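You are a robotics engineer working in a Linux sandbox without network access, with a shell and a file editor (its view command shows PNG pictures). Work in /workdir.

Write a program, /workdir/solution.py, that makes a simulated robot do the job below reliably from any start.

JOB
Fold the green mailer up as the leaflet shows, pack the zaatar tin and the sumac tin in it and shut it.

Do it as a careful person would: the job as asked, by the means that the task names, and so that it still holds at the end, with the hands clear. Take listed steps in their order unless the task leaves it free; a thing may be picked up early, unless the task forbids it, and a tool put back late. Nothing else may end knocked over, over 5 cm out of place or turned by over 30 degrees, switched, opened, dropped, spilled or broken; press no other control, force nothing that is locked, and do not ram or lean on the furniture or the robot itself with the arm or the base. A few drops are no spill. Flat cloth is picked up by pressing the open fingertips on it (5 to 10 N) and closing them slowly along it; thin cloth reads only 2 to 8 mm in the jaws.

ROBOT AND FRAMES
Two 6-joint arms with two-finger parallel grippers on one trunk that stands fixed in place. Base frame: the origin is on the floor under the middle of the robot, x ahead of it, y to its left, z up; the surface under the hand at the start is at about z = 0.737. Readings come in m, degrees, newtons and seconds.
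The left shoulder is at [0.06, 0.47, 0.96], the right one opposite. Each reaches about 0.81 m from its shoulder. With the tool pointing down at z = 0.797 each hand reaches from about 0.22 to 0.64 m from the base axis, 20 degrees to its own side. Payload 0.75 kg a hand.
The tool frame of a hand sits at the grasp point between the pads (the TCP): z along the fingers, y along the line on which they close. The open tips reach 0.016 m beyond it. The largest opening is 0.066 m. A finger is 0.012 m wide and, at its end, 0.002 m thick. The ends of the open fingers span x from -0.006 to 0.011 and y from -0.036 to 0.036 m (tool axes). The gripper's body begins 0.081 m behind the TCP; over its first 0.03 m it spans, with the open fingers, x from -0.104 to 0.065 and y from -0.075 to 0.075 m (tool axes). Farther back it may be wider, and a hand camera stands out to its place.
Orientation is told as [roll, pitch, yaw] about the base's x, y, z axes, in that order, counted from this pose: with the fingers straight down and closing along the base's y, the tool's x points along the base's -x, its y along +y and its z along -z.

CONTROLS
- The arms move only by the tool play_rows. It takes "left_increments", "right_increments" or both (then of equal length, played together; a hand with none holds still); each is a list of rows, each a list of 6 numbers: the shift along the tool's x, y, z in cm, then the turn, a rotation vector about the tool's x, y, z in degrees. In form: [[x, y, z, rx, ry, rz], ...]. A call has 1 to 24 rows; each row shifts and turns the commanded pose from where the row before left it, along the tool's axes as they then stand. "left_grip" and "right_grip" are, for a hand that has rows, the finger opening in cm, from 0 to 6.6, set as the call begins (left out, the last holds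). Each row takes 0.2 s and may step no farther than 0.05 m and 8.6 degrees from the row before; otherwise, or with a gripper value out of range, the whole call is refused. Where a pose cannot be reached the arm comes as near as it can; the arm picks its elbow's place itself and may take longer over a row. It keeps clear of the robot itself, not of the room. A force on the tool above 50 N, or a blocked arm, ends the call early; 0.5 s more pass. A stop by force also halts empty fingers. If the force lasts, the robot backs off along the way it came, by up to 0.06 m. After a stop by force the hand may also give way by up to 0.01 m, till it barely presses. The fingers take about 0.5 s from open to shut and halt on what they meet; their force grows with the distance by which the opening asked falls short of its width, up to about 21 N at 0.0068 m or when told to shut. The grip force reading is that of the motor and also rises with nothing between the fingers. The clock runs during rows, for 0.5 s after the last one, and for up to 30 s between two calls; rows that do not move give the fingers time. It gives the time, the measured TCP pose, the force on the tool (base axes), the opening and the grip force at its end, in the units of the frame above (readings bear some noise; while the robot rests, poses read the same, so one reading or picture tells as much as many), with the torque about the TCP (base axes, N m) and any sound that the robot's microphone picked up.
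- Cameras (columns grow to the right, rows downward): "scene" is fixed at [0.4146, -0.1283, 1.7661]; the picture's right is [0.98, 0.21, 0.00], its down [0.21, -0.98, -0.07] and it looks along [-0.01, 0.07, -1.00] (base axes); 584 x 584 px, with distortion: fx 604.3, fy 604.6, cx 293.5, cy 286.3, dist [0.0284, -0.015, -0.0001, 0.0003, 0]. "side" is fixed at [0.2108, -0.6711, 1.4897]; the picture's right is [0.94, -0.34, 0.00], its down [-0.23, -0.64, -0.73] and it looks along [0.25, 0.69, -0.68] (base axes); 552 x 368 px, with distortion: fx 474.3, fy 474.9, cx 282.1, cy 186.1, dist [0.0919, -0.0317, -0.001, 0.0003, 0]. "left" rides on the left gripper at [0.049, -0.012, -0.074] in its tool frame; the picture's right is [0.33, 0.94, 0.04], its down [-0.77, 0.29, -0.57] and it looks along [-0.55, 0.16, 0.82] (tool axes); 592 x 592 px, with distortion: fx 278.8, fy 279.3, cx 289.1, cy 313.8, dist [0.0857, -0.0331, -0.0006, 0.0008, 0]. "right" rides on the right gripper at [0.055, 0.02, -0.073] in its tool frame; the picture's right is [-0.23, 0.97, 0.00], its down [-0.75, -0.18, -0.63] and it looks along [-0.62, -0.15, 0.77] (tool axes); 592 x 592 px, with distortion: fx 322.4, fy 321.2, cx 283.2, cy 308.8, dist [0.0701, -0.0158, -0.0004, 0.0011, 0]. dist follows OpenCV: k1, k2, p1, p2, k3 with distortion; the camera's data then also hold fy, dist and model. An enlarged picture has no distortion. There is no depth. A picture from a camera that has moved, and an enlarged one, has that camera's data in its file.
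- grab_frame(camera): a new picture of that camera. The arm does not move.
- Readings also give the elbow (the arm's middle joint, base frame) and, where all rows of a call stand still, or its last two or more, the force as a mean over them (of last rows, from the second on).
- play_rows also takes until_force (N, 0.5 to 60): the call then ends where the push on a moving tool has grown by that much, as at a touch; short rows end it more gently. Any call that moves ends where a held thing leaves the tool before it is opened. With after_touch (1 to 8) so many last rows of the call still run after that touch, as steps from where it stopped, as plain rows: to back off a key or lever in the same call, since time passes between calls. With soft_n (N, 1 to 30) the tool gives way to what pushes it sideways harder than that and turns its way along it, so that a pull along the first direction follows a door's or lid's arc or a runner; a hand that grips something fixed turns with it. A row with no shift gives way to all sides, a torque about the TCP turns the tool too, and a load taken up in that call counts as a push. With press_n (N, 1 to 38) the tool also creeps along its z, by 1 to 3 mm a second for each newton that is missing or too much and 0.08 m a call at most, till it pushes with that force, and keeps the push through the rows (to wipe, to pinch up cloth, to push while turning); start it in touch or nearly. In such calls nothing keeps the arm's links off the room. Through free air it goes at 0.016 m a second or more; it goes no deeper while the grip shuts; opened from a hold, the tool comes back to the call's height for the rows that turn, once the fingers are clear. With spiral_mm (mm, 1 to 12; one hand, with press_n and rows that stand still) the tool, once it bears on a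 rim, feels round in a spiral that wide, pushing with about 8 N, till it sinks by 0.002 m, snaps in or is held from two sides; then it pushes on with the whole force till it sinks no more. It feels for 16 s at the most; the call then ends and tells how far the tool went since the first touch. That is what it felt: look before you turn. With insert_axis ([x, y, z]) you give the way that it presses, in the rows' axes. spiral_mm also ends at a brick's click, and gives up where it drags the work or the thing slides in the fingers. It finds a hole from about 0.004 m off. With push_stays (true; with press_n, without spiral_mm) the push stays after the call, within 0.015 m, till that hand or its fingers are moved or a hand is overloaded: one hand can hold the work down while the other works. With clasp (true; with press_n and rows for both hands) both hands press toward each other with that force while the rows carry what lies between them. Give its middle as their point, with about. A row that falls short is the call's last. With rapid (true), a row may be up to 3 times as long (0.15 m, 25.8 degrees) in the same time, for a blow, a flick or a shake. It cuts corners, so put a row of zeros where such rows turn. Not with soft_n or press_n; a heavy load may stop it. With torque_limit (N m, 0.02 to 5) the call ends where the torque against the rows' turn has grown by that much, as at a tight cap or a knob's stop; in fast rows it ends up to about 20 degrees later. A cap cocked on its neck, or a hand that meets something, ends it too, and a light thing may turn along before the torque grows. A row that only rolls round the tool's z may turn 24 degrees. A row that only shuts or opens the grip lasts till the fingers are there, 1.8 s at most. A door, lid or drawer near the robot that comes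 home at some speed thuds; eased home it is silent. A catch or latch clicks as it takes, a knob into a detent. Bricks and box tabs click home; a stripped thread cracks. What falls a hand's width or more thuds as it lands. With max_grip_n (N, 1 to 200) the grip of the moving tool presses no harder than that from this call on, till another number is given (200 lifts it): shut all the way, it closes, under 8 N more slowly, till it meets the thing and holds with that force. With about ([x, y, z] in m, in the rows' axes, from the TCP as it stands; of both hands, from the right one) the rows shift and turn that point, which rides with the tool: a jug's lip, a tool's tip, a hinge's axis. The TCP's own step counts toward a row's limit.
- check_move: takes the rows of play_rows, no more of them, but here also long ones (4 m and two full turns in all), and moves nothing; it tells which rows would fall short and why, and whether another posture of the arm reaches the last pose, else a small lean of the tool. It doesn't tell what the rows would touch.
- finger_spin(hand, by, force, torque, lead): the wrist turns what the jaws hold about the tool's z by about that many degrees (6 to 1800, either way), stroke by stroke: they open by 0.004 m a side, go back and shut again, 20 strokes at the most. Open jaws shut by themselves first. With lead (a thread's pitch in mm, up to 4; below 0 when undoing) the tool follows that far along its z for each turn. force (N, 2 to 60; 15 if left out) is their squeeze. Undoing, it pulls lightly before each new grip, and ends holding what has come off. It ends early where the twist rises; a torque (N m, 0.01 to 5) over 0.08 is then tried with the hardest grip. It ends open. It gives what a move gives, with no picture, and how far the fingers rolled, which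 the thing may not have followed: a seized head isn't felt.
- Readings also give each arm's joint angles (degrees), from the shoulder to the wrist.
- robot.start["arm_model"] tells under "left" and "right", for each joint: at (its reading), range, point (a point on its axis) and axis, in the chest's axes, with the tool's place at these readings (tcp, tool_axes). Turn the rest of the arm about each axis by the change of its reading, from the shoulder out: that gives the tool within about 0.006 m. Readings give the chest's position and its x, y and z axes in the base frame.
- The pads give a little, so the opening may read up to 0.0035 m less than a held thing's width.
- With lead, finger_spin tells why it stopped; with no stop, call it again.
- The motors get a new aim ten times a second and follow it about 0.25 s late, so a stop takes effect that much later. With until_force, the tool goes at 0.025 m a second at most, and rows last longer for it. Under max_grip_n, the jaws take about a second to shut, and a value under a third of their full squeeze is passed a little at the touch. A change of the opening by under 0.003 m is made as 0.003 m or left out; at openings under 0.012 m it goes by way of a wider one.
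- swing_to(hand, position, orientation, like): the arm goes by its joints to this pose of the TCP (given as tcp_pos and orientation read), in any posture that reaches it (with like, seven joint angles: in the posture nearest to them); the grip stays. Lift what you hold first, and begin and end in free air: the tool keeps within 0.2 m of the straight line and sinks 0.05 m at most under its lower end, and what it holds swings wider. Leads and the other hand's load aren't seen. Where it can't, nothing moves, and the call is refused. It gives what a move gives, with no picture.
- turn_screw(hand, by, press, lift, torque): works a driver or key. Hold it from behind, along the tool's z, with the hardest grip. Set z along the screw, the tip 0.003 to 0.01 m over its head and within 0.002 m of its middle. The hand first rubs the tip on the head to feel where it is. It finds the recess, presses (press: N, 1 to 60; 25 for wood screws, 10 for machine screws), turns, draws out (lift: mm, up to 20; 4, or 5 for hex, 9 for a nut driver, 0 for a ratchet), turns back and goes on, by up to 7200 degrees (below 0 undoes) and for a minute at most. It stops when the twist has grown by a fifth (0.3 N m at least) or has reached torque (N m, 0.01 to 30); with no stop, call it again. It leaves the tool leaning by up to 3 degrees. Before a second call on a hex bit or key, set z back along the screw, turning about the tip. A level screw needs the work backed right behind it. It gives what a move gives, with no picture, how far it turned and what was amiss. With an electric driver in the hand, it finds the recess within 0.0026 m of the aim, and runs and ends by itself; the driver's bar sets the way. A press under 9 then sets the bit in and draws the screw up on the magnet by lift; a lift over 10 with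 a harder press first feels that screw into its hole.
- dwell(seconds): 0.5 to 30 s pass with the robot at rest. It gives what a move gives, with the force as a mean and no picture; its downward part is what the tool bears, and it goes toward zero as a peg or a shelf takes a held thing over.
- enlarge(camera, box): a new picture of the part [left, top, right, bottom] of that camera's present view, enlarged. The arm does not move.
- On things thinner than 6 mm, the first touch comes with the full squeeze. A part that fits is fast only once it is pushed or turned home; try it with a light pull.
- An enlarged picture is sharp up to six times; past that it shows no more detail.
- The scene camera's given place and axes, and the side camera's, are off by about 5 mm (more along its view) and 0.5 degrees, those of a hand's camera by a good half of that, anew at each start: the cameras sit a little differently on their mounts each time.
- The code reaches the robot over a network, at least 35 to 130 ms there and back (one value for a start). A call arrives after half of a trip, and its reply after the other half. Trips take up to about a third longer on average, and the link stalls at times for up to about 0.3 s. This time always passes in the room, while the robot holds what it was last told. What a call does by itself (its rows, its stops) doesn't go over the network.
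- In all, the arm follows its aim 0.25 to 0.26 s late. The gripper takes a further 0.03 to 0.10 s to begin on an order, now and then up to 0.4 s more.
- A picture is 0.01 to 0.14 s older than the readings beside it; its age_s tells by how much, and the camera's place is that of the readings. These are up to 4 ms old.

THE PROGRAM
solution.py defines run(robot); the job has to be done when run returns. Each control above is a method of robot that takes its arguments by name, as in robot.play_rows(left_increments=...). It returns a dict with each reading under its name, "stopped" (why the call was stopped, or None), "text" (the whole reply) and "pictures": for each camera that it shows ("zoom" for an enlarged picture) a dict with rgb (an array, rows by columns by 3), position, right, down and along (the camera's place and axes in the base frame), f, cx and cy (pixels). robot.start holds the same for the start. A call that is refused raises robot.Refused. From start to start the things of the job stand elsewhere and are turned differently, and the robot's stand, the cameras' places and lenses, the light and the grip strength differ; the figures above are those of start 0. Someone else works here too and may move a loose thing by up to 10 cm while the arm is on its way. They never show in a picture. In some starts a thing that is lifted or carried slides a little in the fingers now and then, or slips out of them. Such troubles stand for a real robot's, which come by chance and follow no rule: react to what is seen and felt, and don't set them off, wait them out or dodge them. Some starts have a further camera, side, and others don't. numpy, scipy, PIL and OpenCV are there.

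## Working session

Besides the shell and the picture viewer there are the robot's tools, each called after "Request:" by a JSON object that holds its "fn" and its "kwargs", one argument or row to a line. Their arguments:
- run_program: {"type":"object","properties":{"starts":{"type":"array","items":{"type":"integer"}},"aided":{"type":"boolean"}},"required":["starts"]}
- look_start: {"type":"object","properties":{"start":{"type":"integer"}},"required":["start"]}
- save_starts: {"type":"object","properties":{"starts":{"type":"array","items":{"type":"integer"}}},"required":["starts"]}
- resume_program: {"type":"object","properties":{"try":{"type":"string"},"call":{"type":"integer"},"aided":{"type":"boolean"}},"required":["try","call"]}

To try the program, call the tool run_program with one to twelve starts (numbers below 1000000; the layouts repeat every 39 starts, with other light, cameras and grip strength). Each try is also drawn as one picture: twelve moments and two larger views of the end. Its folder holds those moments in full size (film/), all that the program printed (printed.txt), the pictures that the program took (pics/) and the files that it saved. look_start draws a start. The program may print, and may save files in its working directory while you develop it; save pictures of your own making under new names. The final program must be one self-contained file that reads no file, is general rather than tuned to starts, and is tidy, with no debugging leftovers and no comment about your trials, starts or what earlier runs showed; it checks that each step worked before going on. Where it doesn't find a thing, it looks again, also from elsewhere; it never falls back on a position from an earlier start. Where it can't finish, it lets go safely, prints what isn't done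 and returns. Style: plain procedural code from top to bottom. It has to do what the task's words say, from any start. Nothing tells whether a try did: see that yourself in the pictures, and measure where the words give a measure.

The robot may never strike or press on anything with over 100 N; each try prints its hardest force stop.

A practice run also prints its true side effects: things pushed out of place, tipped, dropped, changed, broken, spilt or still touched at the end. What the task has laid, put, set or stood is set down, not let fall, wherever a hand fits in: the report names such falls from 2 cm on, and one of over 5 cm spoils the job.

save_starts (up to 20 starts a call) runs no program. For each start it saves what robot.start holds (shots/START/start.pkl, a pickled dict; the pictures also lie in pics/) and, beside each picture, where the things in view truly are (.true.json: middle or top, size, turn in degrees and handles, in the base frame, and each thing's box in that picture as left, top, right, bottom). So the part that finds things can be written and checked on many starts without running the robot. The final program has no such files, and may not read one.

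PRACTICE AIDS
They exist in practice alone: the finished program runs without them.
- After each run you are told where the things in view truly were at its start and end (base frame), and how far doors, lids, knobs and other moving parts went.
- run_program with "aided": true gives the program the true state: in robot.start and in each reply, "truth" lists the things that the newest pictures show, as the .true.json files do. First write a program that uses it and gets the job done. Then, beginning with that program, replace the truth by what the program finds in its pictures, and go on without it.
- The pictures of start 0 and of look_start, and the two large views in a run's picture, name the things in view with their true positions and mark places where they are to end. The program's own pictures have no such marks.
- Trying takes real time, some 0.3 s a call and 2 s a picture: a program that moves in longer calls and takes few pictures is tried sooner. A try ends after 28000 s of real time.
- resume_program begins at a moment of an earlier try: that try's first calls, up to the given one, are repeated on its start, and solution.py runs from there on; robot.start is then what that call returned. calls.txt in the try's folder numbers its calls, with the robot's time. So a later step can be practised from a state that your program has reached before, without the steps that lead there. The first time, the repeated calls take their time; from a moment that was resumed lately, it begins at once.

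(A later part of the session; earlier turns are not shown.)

Request:
{"fn": "run_program", "kwargs": {
  "starts": [19,38],
  "aided": true
}}

```text
start 19: the program ran to its end; ended at 135 s after 181 calls; force stops 0; side effects: tin board was pushed out of place; picture: runs/101_start19/film.png
truly, at the start (base frame, m): green mailer middle [0.377, -0.246, 0.743], turned -88.0 degrees; zaatar tin middle [0.357, 0.044, 0.766], turned 69.0 degrees; green mailer inside top [0.381, -0.246, 0.745], turned -88.0 degrees; sumac tin middle [0.46, 0.023, 0.766], turned 129.0 degrees; green mailer right outer wall middle [0.381, -0.367, 0.743], turned to -0.0 degrees (shut 90.0, open 0.0); green mailer right wall top middle [0.382, -0.398, 0.743], turned to 0.0 degrees (shut 90.0, open 0.0); green mailer right inner wall middle [0.384, -0.428, 0.743], turned to 0.0 degrees (shut 90.0, open 0.0); green mailer right back ear middle [0.466, -0.359, 0.743], turned to 0.0 degrees (shut 90.0, open 0.0); green mailer right front ear middle [0.296, -0.365, 0.743], turned to -0.0 degrees (shut 90.0, open 0.0); green mailer back wall middle [0.464, -0.243, 0.743], turned to -0.0 degrees (shut 90.0, open 0.0); green mailer right lid wing middle [0.554, -0.342, 0.743], turned to 0.0 degrees (shut 90.0, open 0.0); green mailer left inner wall middle [0.37, -0.064, 0.743], turned to 0.0 degrees (shut 90.0, open 0.0); green mailer front wall middle [0.291, -0.249, 0.743], turned to 0.0 degrees (shut 90.0, open 0.0); green mailer left wall top middle [0.372, -0.094, 0.743], turned to 0.0 degrees (shut 90.0, open 0.0); green mailer left front ear middle [0.288, -0.133, 0.743], turned to -0.0 degrees (shut 90.0, open 0.0); narrow beech board middle [0.433, 0.036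, 0.747], turned -88.0 degrees
truly, at the end (base frame, m): green mailer middle [0.377, -0.246, 0.743], turned -88.0 degrees; zaatar tin middle [0.465, 0.402, 0.766], turned 4.0 degrees; green mailer inside top [0.381, -0.246, 0.745], turned -88.0 degrees; sumac tin middle [0.491, 0.301, 0.766], turned 62.0 degrees; narrow beech board middle [0.493, 0.334, 0.747], turned -155.0 degrees; kitchen roll middle [0.654, 0.244, 0.857], turned -98.0 degrees; green mailer right front ear middle [0.296, -0.365, 0.743], turned to -0.0 degrees (shut 90.0, open 0.0); green mailer right outer wall middle [0.381, -0.367, 0.743], turned to -0.0 degrees (shut 90.0, open 0.0); green mailer right wall top middle [0.382, -0.398, 0.743], turned to 0.0 degrees (shut 90.0, open 0.0); green mailer right inner wall middle [0.384, -0.428, 0.743], turned to 0.0 degrees (shut 90.0, open 0.0); green mailer right back ear middle [0.466, -0.359, 0.743], turned to 0.0 degrees (shut 90.0, open 0.0); green mailer front wall middle [0.291, -0.249, 0.743], turned to 0.0 degrees (shut 90.0, open 0.0); green mailer back wall middle [0.464, -0.243, 0.743], turned to -0.0 degrees (shut 90.0, open 0.0); green mailer right lid wing middle [0.554, -0.342, 0.743], turned to 0.0 degrees (shut 90.0, open 0.0); green mailer left front ear middle [0.288, -0.133, 0.743], turned to -0.0 degrees (shut 90.0, open 0.0); green mailer lid middle [0.548, -0.24, 0.743], turned to -0.0 degrees (shut 90.0, open 0.0)
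truly, parts that move: green mailer right outer wall turns from 90 (shut) to 0 (open) degrees: -0 at the start, -0 to -0 on the way, -0 at the end; green mailer right wall top turns from 90 (shut) to 0 (open) degrees: 0 at the start, 0 to 0 on the way, 0 at the end; green mailer right inner wall turns from 90 (shut) to 0 (open) degrees: 0 at the start, 0 to 0 on the way, 0 at the end; green mailer right back ear turns from 90 (shut) to 0 (open) degrees: 0 at the start, 0 to 0 on the way, 0 at the end; green mailer right front ear turns from 90 (shut) to 0 (open) degrees: -0 at the start, -0 to -0 on the way, -0 at the end; green mailer back wall turns from 90 (shut) to 0 (open) degrees: -0 at the start, -0 to -0 on the way, -0 at the end; green mailer right lid wing turns from 90 (shut) to 0 (open) degrees: 0 at the start, 0 to 0 on the way, 0 at the end; green mailer left inner wall turns from 90 (shut) to 0 (open) degrees: 0 at the start, 0 to 0 on the way, 0 at the end
limit 203
blank [ 382.2 -250.7] 2 0.87|board [381.1 42.8] -2 [228. 123.] 0.82|table [745. 742.5 742.5 742.3] True|slid Le[4,9,0]F[-9,8,23]  |board [382.7 74.1] -2 [224. 117.] 0.8|push [ 0. 200.3 0. ] 1 2 0|slid Le[0,2,0]F[-7,3,8]|board [493.1 226.9] -63 [219. 115.] 0.98|slid Le[-3,12,-1]F[-14,2,26]|board [489. 340.2] -64 [215. 108.] 0.98

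start 38: the program ran to its end; ended at 104 s after 148 calls; force stops 0; side effects: tin board was pushed out of place; picture: runs/101_start38/film.png
truly, at the start (base frame, m): green mailer middle [0.322, -0.23, 0.735], turned -101.0 degrees; zaatar tin middle [0.296, 0.068, 0.757], turned -16.0 degrees; green mailer inside top [0.326, -0.231, 0.737], turned -101.0 degrees; sumac tin middle [0.404, 0.047, 0.757], turned 44.0 degrees; green mailer right lid wing middle [0.472, -0.364, 0.735], turned to 0.0 degrees (shut 90.0, open 0.0); green mailer right back ear middle [0.384, -0.36, 0.735], turned to 0.0 degrees (shut 90.0, open 0.0); narrow beech board middle [0.338, 0.054, 0.739], turned -102.0 degrees; green mailer lid middle [0.49, -0.263, 0.735], turned to -0.0 degrees (shut 90.0, open 0.0); green mailer left inner wall middle [0.357, -0.052, 0.735], turned to 0.0 degrees (shut 90.0, open 0.0); green mailer back wall middle [0.407, -0.247, 0.735], turned to -0.0 degrees (shut 90.0, open 0.0); mailer leaflet middle [0.683, -0.353, 0.867], turned -98.0 degrees; green mailer left wall top middle [0.351, -0.081, 0.735], turned to 0.0 degrees (shut 90.0, open 0.0); green mailer right outer wall middle [0.299, -0.349, 0.735], turned to -0.0 degrees (shut 90.0, open 0.0); green mailer tuck flap middle [0.57, -0.278, 0.735], turned to -0.0 degrees (shut 90.0, open 0.0); green mailer right wall top middle [0.293, -0.38, 0.735], turned to 0.0 degrees (shut 90.0, open 0.0); green mailer left outer wall middle [0.345, -0.112, 0.735], turned to -0.0 degrees (shut 90.0, open 0.0)
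truly, at the end (base frame, m): green mailer middle [0.322, -0.23, 0.735], turned -101.0 degrees; zaatar tin middle [0.354, 0.282, 0.757], turned -14.0 degrees; green mailer inside top [0.326, -0.231, 0.737], turned -101.0 degrees; sumac tin middle [0.463, 0.265, 0.757], turned 43.0 degrees; narrow beech board middle [0.397, 0.273, 0.739], turned -102.0 degrees; green mailer right wall top middle [0.293, -0.38, 0.735], turned to 0.0 degrees (shut 90.0, open 0.0); green mailer right outer wall middle [0.299, -0.349, 0.735], turned to -0.0 degrees (shut 90.0, open 0.0); green mailer right inner wall middle [0.287, -0.409, 0.735], turned to 0.0 degrees (shut 90.0, open 0.0); green mailer right back ear middle [0.384, -0.36, 0.735], turned to 0.0 degrees (shut 90.0, open 0.0); green mailer right front ear middle [0.216, -0.328, 0.735], turned to -0.0 degrees (shut 90.0, open 0.0); green mailer right lid wing middle [0.472, -0.364, 0.735], turned to 0.0 degrees (shut 90.0, open 0.0); green mailer back wall middle [0.407, -0.247, 0.735], turned to -0.0 degrees (shut 90.0, open 0.0); green mailer front wall middle [0.237, -0.214, 0.735], turned to 0.0 degrees (shut 90.0, open 0.0); green mailer lid middle [0.49, -0.263, 0.735], turned to -0.0 degrees (shut 90.0, open 0.0); green mailer tuck flap middle [0.57, -0.278, 0.735], turned to -0.0 degrees (shut 90.0, open 0.0); green mailer left back ear middle [0.428, -0.133, 0.735], turned to 0.0 degrees (shut 90.0, open 0.0)
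truly, parts that move: green mailer right lid wing turns from 90 (shut) to 0 (open) degrees: 0 at the start, 0 to 0 on the way, 0 at the end; green mailer right back ear turns from 90 (shut) to 0 (open) degrees: 0 at the start, 0 to 0 on the way, 0 at the end; green mailer lid turns from 90 (shut) to 0 (open) degrees: -0 at the start, -0 to -0 on the way, -0 at the end; green mailer left inner wall turns from 90 (shut) to 0 (open) degrees: 0 at the start, 0 to 0 on the way, 0 at the end; green mailer back wall turns from 90 (shut) to 0 (open) degrees: -0 at the start, -0 to -0 on the way, -0 at the end; green mailer left wall top turns from 90 (shut) to 0 (open) degrees: 0 at the start, 0 to 0 on the way, 0 at the end; green mailer right outer wall turns from 90 (shut) to 0 (open) degrees: -0 at the start, -0 to -0 on the way, -0 at the end; green mailer tuck flap turns from 90 (shut) to 0 (open) degrees: -0 at the start, -0 to -0 on the way, -0 at the end
limit 203
blank [ 312.1 -222.6] -11 0.89|board [340.2 71. ] -15 [208. 101.] 1.0|table [735.5 734.1 733.2 733.1] True|slid Le[3,7,0]F[-8,8,25]  |board [343.3 96.5] -15 [212. 102.] 1.0|push [ 0. 197.2 0. ] 1 14 0|slid Le[-4,-10,0]F[4,-10,0]|board [393.7 286.2] -14 [213. 103.] 1.0
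```

```bash
cd /workdir && ls && wc -l src/*.py
```

```text
__pycache__
at.sh
b.sh
dev
ed.py
pics
runs
sec.sh
shots
solution.py
src
src_076
src_078
src_085
src_090
src_094
start0
tmp
  359 src/a_arm.py
   63 src/b_box.py
  388 src/c_eye.py
  250 src/d_job.py
  111 src/dev.py
   57 src/dry.py
  314 src/e_fold.py
  200 src/f_shut.py
   27 src/fake.py
  262 src/g_main.py
    4 src/x.py
 2035 total
```

```bash
cd /workdir && cat src/c_eye.py
```

```text
# ---------------------------------------------------------------- seeing

FAR = 590  # x beyond which the hands have no work


def stated_pose(picture):
    U, _, V = np.linalg.svd(np.c_[picture["right"], picture["down"], picture["along"]])
    return pose(np.array(picture["position"]) * 1000, U @ V)


def project(picture, points, camera=None):
    """Pixels of points in the base frame."""
    camera = picture["pose"] if camera is None else camera
    seen = (np.asarray(points) - camera[:3, 3]) @ camera[:3, :3]
    return seen[..., :2] / np.maximum(seen[..., 2:], 1) * picture["f"] + (picture["cx"], picture["cy"])


def prepared(picture, camera):
    """The picture with its camera's pose, smoothed and freed of distortion."""
    f, cx, cy = picture["f"], picture["cx"], picture["cy"]
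    lens, ideal = (np.array([[f, 0, cx], [0, fy, cy], [0, 0, 1]]) for fy in (picture.get("fy", f), f))
    maps = cv2.initUndistortRectifyMap(lens, np.array(picture.get("dist", [0.0] * 5)), None, ideal,
                                       picture["rgb"].shape[1::-1], cv2.CV_32F)
    smooth = cv2.GaussianBlur(picture["rgb"].astype(np.float32), (0, 0), 0.7)
    return dict(picture, pose=camera, smooth=cv2.remap(smooth, *maps, cv2.INTER_LINEAR, borderValue=[np.nan] * 3))


def camera_pose(stance, trueing=None):
    """Where a hand's camera was, by the joints' offsets and the camera's seat as given or as known by now."""
    side, readings, bracket = stance
    offsets, mount = (S["offsets"][side], S["mount"][side]) if trueing is None else trueing
    return forward(side, readings + offsets) @ bracket @ twist(mount)


def hand_picture(side):
    picture = S["robot"].grab_frame(camera=HAND[side])["pictures"][HAND[side]]
    stance = side, inverse(side, read_pose(side)), np.linalg.inv(read_pose(side)) @ stated_pose(picture)
    picture = prepared(dict(picture, side=side, stance=stance), camera_pose(stance))
    return {**picture, **card_evidence(picture)}


def room_picture(name="scene", around=None):
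    """A picture of a fixed camera, enlarged to the points around (base frame) if these are given."""
    if around is None:
        picture = S["cameras"][name] = S["robot"].grab_frame(camera=name)["pictures"][name]
    else:
        whole = S["cameras"][name]
        pixels = np.clip(project(whole, around, stated_pose(whole)), 0, whole["rgb"].shape[1::-1])
        box = [int(v) for v in (*pixels.min(0), *pixels.max(0))]
        picture = S["robot"].enlarge(camera=name, box=box)["pictures"]["zoom"]
    return prepared(picture, S["mount"].get(name, pose()) @ stated_pose(picture))


def colours(picture, pixels):
    """The colours at these pixels; NaN outside the picture."""
    where = [pixels[..., 1], pixels[..., 0]]
    return np.stack([map_coordinates(picture["smooth"][..., i], where, order=1, cval=np.nan) for i in range(3)], -1)


def greenness(rgb):
    return (rgb[..., 1] - rgb[..., 0]) / (rgb[..., 1] + rgb[..., 0] + 20)


def top_view(picture, height, xs, ys):
    """The picture laid on a level plane: rows follow xs, columns ys (base frame)."""
    x, y = np.meshgrid(xs, ys, indexing="ij")
    return colours(picture, project(picture, np.stack([x, y, np.full(x.shape, height)], -1)))


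def corners(name, angles):
    outline = np.array(PANELS[name][3])
    return apply(panel(name, angles), np.c_[outline, np.zeros(len(outline))])


def rim_points(name, spacing=4):
    """Points along a panel's edges and the edges' directions there, in the panel's frame."""
    outline = np.array([(x, y, 0) for x, y in PANELS[name][3]])
    points, directions = [], []
    for a, b in zip(outline, np.roll(outline, -1, 0)):
        count = int(np.linalg.norm(b - a) / spacing)
        points += [a + (b - a) * (i + 0.5) / count for i in range(count)]
        directions += [(b - a) / np.linalg.norm(b - a)] * count
    return np.array(points), np.array(directions)


def match_outline(picture, camera, box, angles, radius):
    """Seeks the mailer's outline within radius pixels of where the model has it.

    Gives the model's points (mailer's frame), the pixels found for them and the outline's normals there.
    """
    mask = np.zeros(picture["rgb"].shape[:2], np.uint8)
    points, normals = [], []
    for name in PANELS:
        rim, directions = rim_points(name)
        T = panel(name, angles)
        faces = [apply(T, rim + (0, 0, z)) for z in (-CARD / 2, CARD / 2)]
        low, high = (project(picture, apply(box, face), camera) for face in faces)
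        middle, ahead, inward = (project(picture, apply(box @ T, rim + d), camera)
                                 for d in (0, directions, np.cross((0, 0, 1), directions)))
        normal = (ahead - middle)[:, ::-1] * (1, -1)
        normal *= (np.sign(((middle - inward) * normal).sum(1)) / (np.linalg.norm(normal, axis=1) + 1e-9))[:, None]
        points.append(np.where(((high - low) * normal).sum(1)[:, None] > 0, faces[1], faces[0]))
        normals.append(normal)
        cv2.fillPoly(mask, [np.clip(middle, -3000, 3000).round().astype(np.int32)], 1)
    points, normals = np.vstack(points), np.vstack(normals)
    pixels = project(picture, apply(box, points), camera)
    free = sum(map_coordinates(mask, (pixels + normals * d).T[::-1], order=0, cval=1) for d in (2, 5, 9)) == 0
    points, normals, pixels = points[free], normals[free], pixels[free]

    steps = np.arange(-radius - 5, radius + 5.1, 0.5)
    rgb = colours(picture, pixels[:, None] + normals[:, None] * steps[:, None])
    red, green = rgb[..., 0], greenness(rgb)
    plausible = (green[:, :-20] > 0.07) & (green[:, 16:-4] < green[:, :-20] - 0.06) & (green[:, 16:-4] < 0.06)
    rise = np.nan_to_num(np.where(plausible, red[:, 12:-8] - red[:, 8:-12], 0))
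    near_peak = abs(np.arange(rise.shape[1]) - rise.argmax(1)[:, None]) <= 4
    weight = np.maximum(rise - 0.5 * rise.max(1)[:, None], 0) * near_peak
    found = pixels + normals * (weight @ steps[10:-10] / (weight.sum(1) + 1e-9))[:, None]
    good = rise.max(1) > 6
    return points[good], found[good], normals[good]


def fit_camera(picture, box, radii):
    """The camera's pose that fits the flat blank, the information matrix of that fit and its good points."""
    camera = picture["pose"]
    for radius in radii:
        points, found, normals = match_outline(picture, camera, box, {}, radius)
        points = apply(box, points)

        def misses(x):
            return np.r_[((project(picture, points, camera @ twist(x)) - found) * normals).sum(1), x * radius / 100]

        fit = least_squares(misses, np.zeros(6), loss="cauchy", f_scale=max(0.5, radius / 5), max_nfev=15)
        camera = camera @ twist(fit.x)
    return camera, fit.jac.T @ fit.jac, (abs(fit.fun) < 1).sum()


def level(x):
    return pose(x[:3], rot("z", x[3]))


def fit_box(pictures, box, angles, radii=(16, 8, 4, 3)):
    """The mailer's place on the table that fits these pictures, and the number of good points."""
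    for radius in radii:
        matches = [(picture, *match_outline(picture, picture["pose"], box, angles, radius)) for picture in pictures]

        def misses(x):
            T = box @ level((x[0], x[1], 0, x[2]))
            return np.concatenate([((project(picture, apply(T, points)) - found) * normals).sum(1)
                                   for picture, points, found, normals in matches] + [x / 5])

        fit = least_squares(misses, np.zeros(3), loss="cauchy", f_scale=max(0.7, radius / 5))
        box = box @ level((fit.x[0], fit.x[1], 0, fit.x[2]))
    return box, (abs(fit.fun) < 1.5).sum()


def seek_blank(picture, height):
    """The best match of the flat blank's shape among the green in a picture, and its score (1 is perfect)."""
    cell, half = 5, 64
    xs, ys = np.arange(-200, 950, cell), np.arange(-900, 700, cell)
    green = np.nan_to_num(np.clip((greenness(top_view(picture, height, xs, ys)) - 0.08) / 0.05, -1, 1))
    best = (-1, None)
    for turn in range(-90, 91, 3):
        shape = np.zeros((2 * half + 1,) * 2, np.float32)
        for name in PANELS:
            outline = (corners(name, {}) @ rot("z", turn).T)[:, 1::-1] / cell + half
            cv2.fillPoly(shape, [outline.round().astype(np.int32)], 1)
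        template = 2 * shape - cv2.dilate(shape, np.ones((11, 11)))
        _, score, _, (j, i) = cv2.minMaxLoc(cv2.matchTemplate(green.astype(np.float32), template, cv2.TM_CCORR))
        if score / abs(template).sum() > best[0]:
            best = (score / abs(template).sum(), level((xs[i + half], ys[j + half], height, turn)))
    return fit_box([picture], best[1], {}, (8, 4, 3))[0], best[0]


def solve_calibration(views):
    """Finds the joints' offsets, the hand cameras' seats and the blank's place from views of the blank."""
    box = S["box"]
    for view in views:
        plain = camera_pose(view["stance"], np.zeros((2, 6)))
        slack = np.array([difference(plain, camera_pose(view["stance"], (d, np.zeros(6)))) for d in np.eye(6) * 0.08])
        view["whiten"] = np.linalg.inv(np.linalg.cholesky(slack.T @ slack + 2 * np.linalg.inv(view["information"])))

    def misses(x):
        placed, own = box @ level(x[24:]), dict(zip(HAND, x[:24].reshape(2, 2, 6)))
        return np.concatenate([view["whiten"] @ difference(placed @ view["seen"], camera_pose(view["stance"], own[view["side"]]))
                               for view in views] + [x / ([1, 1, 1, 2, 2, 3, 3, 3, 3, 0.4, 0.4, 0.4] * 2 + [30] * 4)])

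    fit = least_squares(misses, np.zeros(28), loss="soft_l1", f_scale=2)
    for side, own in ((1, fit.x[:12]), (-1, fit.x[12:24])):
        S["offsets"][side], S["mount"][side] = own.reshape(2, 6)
        S["aim"][side] = forward(side, joints(side))
    S["box"] = box @ level(fit.x[24:])
    return np.median(abs(fit.fun))


def ring_middle(picture, near, least=0.3):
    """The middle of a label's white ring close to near (base frame), or None unless at least that share of one shows."""
    xs, ys = (near[i] + np.arange(-40, 40.1, 0.5) for i in (0, 1))
    pale = np.nan_to_num(np.log(top_view(picture, near[2], xs, ys).min(2) + 30), nan=4.5)
    slope = np.gradient(cv2.GaussianBlur(pale, (0, 0), 1))
    slope = (slope / (np.hypot(*slope) + 0.03)).astype(np.float32)
    spokes, best = np.mgrid[-60:61, -60:61].astype(np.float32) / 2, (least, None)
    for radius in np.arange(17, 27, 0.5):
        ring = abs(np.hypot(*spokes) - radius) < 0.5
        fit = sum(cv2.matchTemplate(slope[k], spokes[k] * ring, cv2.TM_CCORR) for k in (0, 1))
        _, peak, _, (j, i) = cv2.minMaxLoc(fit / ring.sum() / radius)
        if peak > best[0]:
            best = (peak, np.array([xs[i + 60], ys[j + 60], near[2]]))
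    return best[1]


def seek_tin(picture, name, near, reach):
    """The middle of a tin's top within reach of near (base frame), or None if it does not show."""
    cell = 2
    xs, ys = (near[i] + np.arange(-reach - 44, reach + 45, cell) for i in (0, 1))
    rgb = top_view(picture, near[2], xs, ys)
    tint = -greenness(rgb) if name == "sumac" else np.minimum(greenness(rgb), greenness(rgb[..., ::-1]) - 0.08)
    tint = np.nan_to_num(tint).astype(np.float32)
    x, y = np.mgrid[-22:23, -22:23] * cell
    out, quarter = np.hypot(x, y), (x > 0) + 2 * (y > 0)

    def means(region):
        return [cv2.filter2D(tint, -1, (region & (quarter == i)) / (region & (quarter == i)).sum()) for i in range(4)]

    score = np.min(means((out > 9) & (out < 22)), 0) - np.sort(means((out > 34) & (out < 44)), 0)[2]
    score[xs > FAR] = 0
    for _ in range(4):
        _, peak, _, (j, i) = cv2.minMaxLoc(score)
        if peak < (0.12 if name == "sumac" else 0.04):
            break
        middle = ring_middle(picture, (xs[i], ys[j], near[2]), 0.45 if reach > 50 else 0.3)
        if middle is not None:
            return middle
        cv2.circle(score, (j, i), 15, 0, -1)
    return None


def seek_board(picture, covered):
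    """The board that lies under these points (base frame): its pose, its length and width, and a score."""
    span = np.arange(-165, 166)
    grid = np.stack(np.meshgrid(span, span[70:-70], 0, indexing="ij"), -1)[:, :, 0]
    best = (None, None, -1)
    for turn in np.arange(-90, 90, 1.5):
        frame = level((*np.mean(covered, 0), turn))
        margins = apply(np.linalg.inv(frame), covered).max(0) + 12
        rgb = colours(picture, project(picture, apply(frame, grid)))
        rgb = np.where((greenness(rgb) < 0.06)[..., None], np.log(rgb + 20), np.nan)
        sides = []
        for axis, band, sizes in ((0, rgb[:, 65:-65], (185, 240)), (1, rgb[95:-95], (95, 126))):
            change = np.clip(np.nan_to_num(np.gradient(band, axis=axis)), -0.03, 0.03)
            edge = np.linalg.norm(change.mean(1 - axis), axis=1) / 0.052
            at = np.arange(len(edge)) - len(edge) // 2
            size = at - at[:, None]
            allowed = (size > sizes[0]) & (size < sizes[1]) & (at > margins[axis]) & (at[:, None] < -margins[axis])
            likely = 1 / (1 + ((size - S["board size"][axis]) / 40) ** 2) if "board" in S else 1
            _, sharp, _, (j, i) = cv2.minMaxLoc(np.outer(edge, edge) * allowed * likely)
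            sides.append(((at[i] + at[j]) / 2, size[i, j], sharp))
        middle, size, sharp = np.transpose(sides)
        if sharp.prod() ** 0.25 > best[2]:
            best = (frame @ pose((*middle, 0)), size, sharp.prod() ** 0.25)
    return best


def hands_mask(picture):
    """Marks where the fingers, the other hand and the tins may hide things."""
    mask = np.zeros(picture["rgb"].shape[:2], np.uint8)
    solids = [top + [(33 * cos(a), 33 * sin(a), z) for a in range(0, 360, 30) for z in (0, -TIN)] for top in S["tins"].values()]
    for side in HAND:
        gap = opening(side) / 2
        # Each part tapers from one section (x from, x to, y from, y to, z) to another.
        parts = [((-8, 8, g * (gap - 2), g * (gap + 4), 2), (-28, 26, g * (gap - 2), g * (gap + 24), -66)) for g in HAND]
        if side != picture["side"]:
            parts += [((-28, 26, -gap - 24, gap + 24, -60), (-38, 34, -78, 78, -88)),
                      ((-38, 34, -78, 78, -84), (-38, 34, -78, 78, -116)),
                      ((-70, 68, -34, 34, -76), (-115, 40, -34, 34, -105)),
                      ((-115, 68, -34, 34, -100), (-115, 40, -34, 34, -155)),
                      ((-40, 40, -40, 40, -110), (-40, 40, -40, 40, -250))]
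        for part in parts:
            points = [(x, y, cut[4]) for cut in np.linspace(*part, 12) for x in cut[:2] for y in cut[2:4]]
            solids.append(apply(S["box"] @ here(side), points))
    for points in solids:
        points = points[apply(np.linalg.inv(picture["pose"]), points)[:, 2] > 8]
        if len(points):
            cv2.fillConvexPoly(mask, cv2.convexHull(project(picture, points).round().astype(np.int32)), 1)
    return mask


def card_evidence(picture):
    """How much of each pixel shows the card's green, where that can be told, and how far to trust green there.

    Green that shows against the far part of the table may as well be a drawing on the leaflet.
    """
    green = greenness(picture["smooth"])
    green, free = np.nan_to_num(green), (hands_mask(picture) == 0) & np.isfinite(green)
    card, rest = np.median(np.r_[green[free & (green > 0.11)], 0.2]), np.median(np.r_[green[free & (green < 0.08)], 0])
    card = np.clip(0.5 + (green - 0.5 * card - 0.3 * rest) / (0.6 * card), 0, 1)
    a, b, c = np.cross((FAR, 0, S["table"]) - picture["pose"][:3, 3], (0, 1, 0)) @ picture["pose"][:3, :3]
    row, column = np.indices(green.shape)
    far = a * (column - picture["cx"]) + b * (row - picture["cy"]) + c * picture["f"] > 0
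    return dict(card=np.float32(card), free=free, trust=np.float32(np.where(far, 0.3, 1)))


def card_model():
    """Points along the cut edges, with their panels and directions, and a raster of each panel."""
    frames, rasters = panels({}), np.zeros((len(PANELS), 256, 256), np.uint8)
    for raster, name in zip(rasters, PANELS):
        cv2.fillPoly(raster, [np.round(np.add(PANELS[name][3], 128)).astype(np.int32)], 1)
    rims = []
    for i, name in enumerate(PANELS):
        for point, direction in zip(*rim_points(name, 2)):
            joined = [other for other in PANELS if name in (other, PANELS[other][0])]
            if all(abs(apply(np.linalg.inv(frames[other]) @ frames[name], point)[0]) > 0.5 for other in joined):
                rims.append((i, (*point, 1), direction))
    return *map(np.array, zip(*rims)), rasters


def drawn(picture, box, angles):
    """The green that the mailer, placed and folded so, would show in a picture: its faces, but not its cut edges."""
    owner, points, directions, rasters = S["model"]
    frames = box @ np.array([*panels(angles).values()][1:])
    covered = np.zeros(picture["rgb"].shape[:2], np.uint8)
    for T, (*_, outline) in zip(frames, PANELS.values()):
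        pixels = project(picture, apply(T, [(x, y, z) for x, y in outline for z in (-1.2, 1.2)]))
        cv2.fillConvexPoly(covered, cv2.convexHull((np.clip(pixels, -3000, 3000) * 16).astype(np.int32)), 1, shift=4)

    points = (frames[owner] @ points[..., None])[:, :3, 0]
    outward = np.cross((frames[owner, :3, :3] @ directions[..., None])[..., 0], frames[owner, :3, 2])
    eye = picture["pose"][:3, 3]
    depth = np.maximum((points - eye) @ picture["pose"][:3, 2], 60)
    area = 2 * CARD * ((eye - points) * outward).sum(1) * picture["f"] ** 2 / depth**3
    points, area = (points + outward * 0.5)[area > 0], area[area > 0]
    local = (np.vstack([eye, points]) - frames[:, None, :3, 3]) @ frames[:, :3, :3]
    part = local[:, :1, 2] / (local[:, :1, 2] - local[:, 1:, 2] + 1e-9)
    hit = np.clip(local[:, :1] + (local[:, 1:] - local[:, :1]) * part[..., None] + 128.5, 0, 255).astype(int)
    hidden = (rasters[np.arange(len(frames))[:, None], hit[..., 1], hit[..., 0]] & (part > 0) & (part < 0.985)).any(0)
    pixels, green = project(picture, points).round().astype(int), covered.astype(np.float32)
    shown = ~hidden & ((pixels >= 0) & (pixels < green.shape[::-1])).all(1)
    np.subtract.at(green, (pixels[shown, 1], pixels[shown, 0]), area[shown])
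    return green


def fit_mailer(pictures, loose):
    """The mailer's place and creases that fit the pictures, and the misfit; the loose creases may stand anywhere."""
    names = list(PANELS)[1:]
    known = np.array([S["angles"].get(name, 0) for name in names])
    # The unknowns: the creases' changes, the mailer's shift and turn, and a small shift of each camera.
    slack = [0.1 if name in S["locked"] else 25 if name in loose and name[0] != "top" else 2 for name in names]
    slack = np.r_[slack, 4, 4, 2, [0.7] * 2 * len(pictures)]
    unit = dict(zip(names, np.eye(len(slack))))
    beyond = {"lid": "tuck", ("outer", 1): ("inner", 1), ("outer", -1): ("inner", -1)}  # creases that are sought together

    def state(x):
        return S["box"] @ level(np.insert(x[len(names):], 2, 0)), dict(zip(names, known + x[:len(names)]))

    def misses(x, blur=2):
        (box, angles), parts = state(x), [x / slack]
        for picture, slip in zip(pictures, x[len(names) + 3:].reshape(-1, 2)):
            miss = (drawn(picture, shifted(box, *picture["pose"][:3, :2] @ slip), angles) - picture["card"]) * picture["free"]
            miss = np.maximum(miss, miss * picture["trust"])
            for _ in range(blur):
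                miss = cv2.pyrDown(miss) * 2
            parts.append(miss.ravel() / 2)
        return np.concatenate(parts)

    def best(candidates, blur=2):
        return min(candidates, key=lambda x: (misses(x, blur) ** 2).sum())

    def refined(x, blur):
        slopes = np.array([misses(x + d, blur) - misses(x - d, blur) for d in np.eye(len(x))]) / 2
        step = np.linalg.solve(slopes @ slopes.T, slopes @ misses(x, blur))
        return best([x - part * step for part in (0, 0.5, 1, 2, 4)], blur)

    x = np.zeros(len(slack))
    strides = np.eye(len(x))[len(names):len(names) + 3] * [[1], [1], [0.4]]
    for stride in (32,) * 5 + (16,) * 3:
        x = best([x, *(x + stride * strides), *(x - stride * strides)], 4)
    for blurs in ((3, 3), (3, 2, 2, 2)):
        for name in loose:
            turns, bends = np.arange(0, 112, 3), [0]
            if name in beyond:
                turns, bends = turns[:32:2], [unit[beyond[name]] * a for a in range(-60, 61, 12)]
            x = best([x] + [x + unit[name] * (a - state(x)[1][name]) + bend for a in turns for bend in bends])
        for blur in blurs:
            x = refined(x, blur)
    for picture in pictures:  # other green things, like the leaflet's drawings, are no misfit
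        picture["free"] &= cv2.dilate(drawn(picture, *state(x)), np.ones((61, 61))) > 0
    return *state(x), (misses(x) ** 2).sum() / len(pictures)
```

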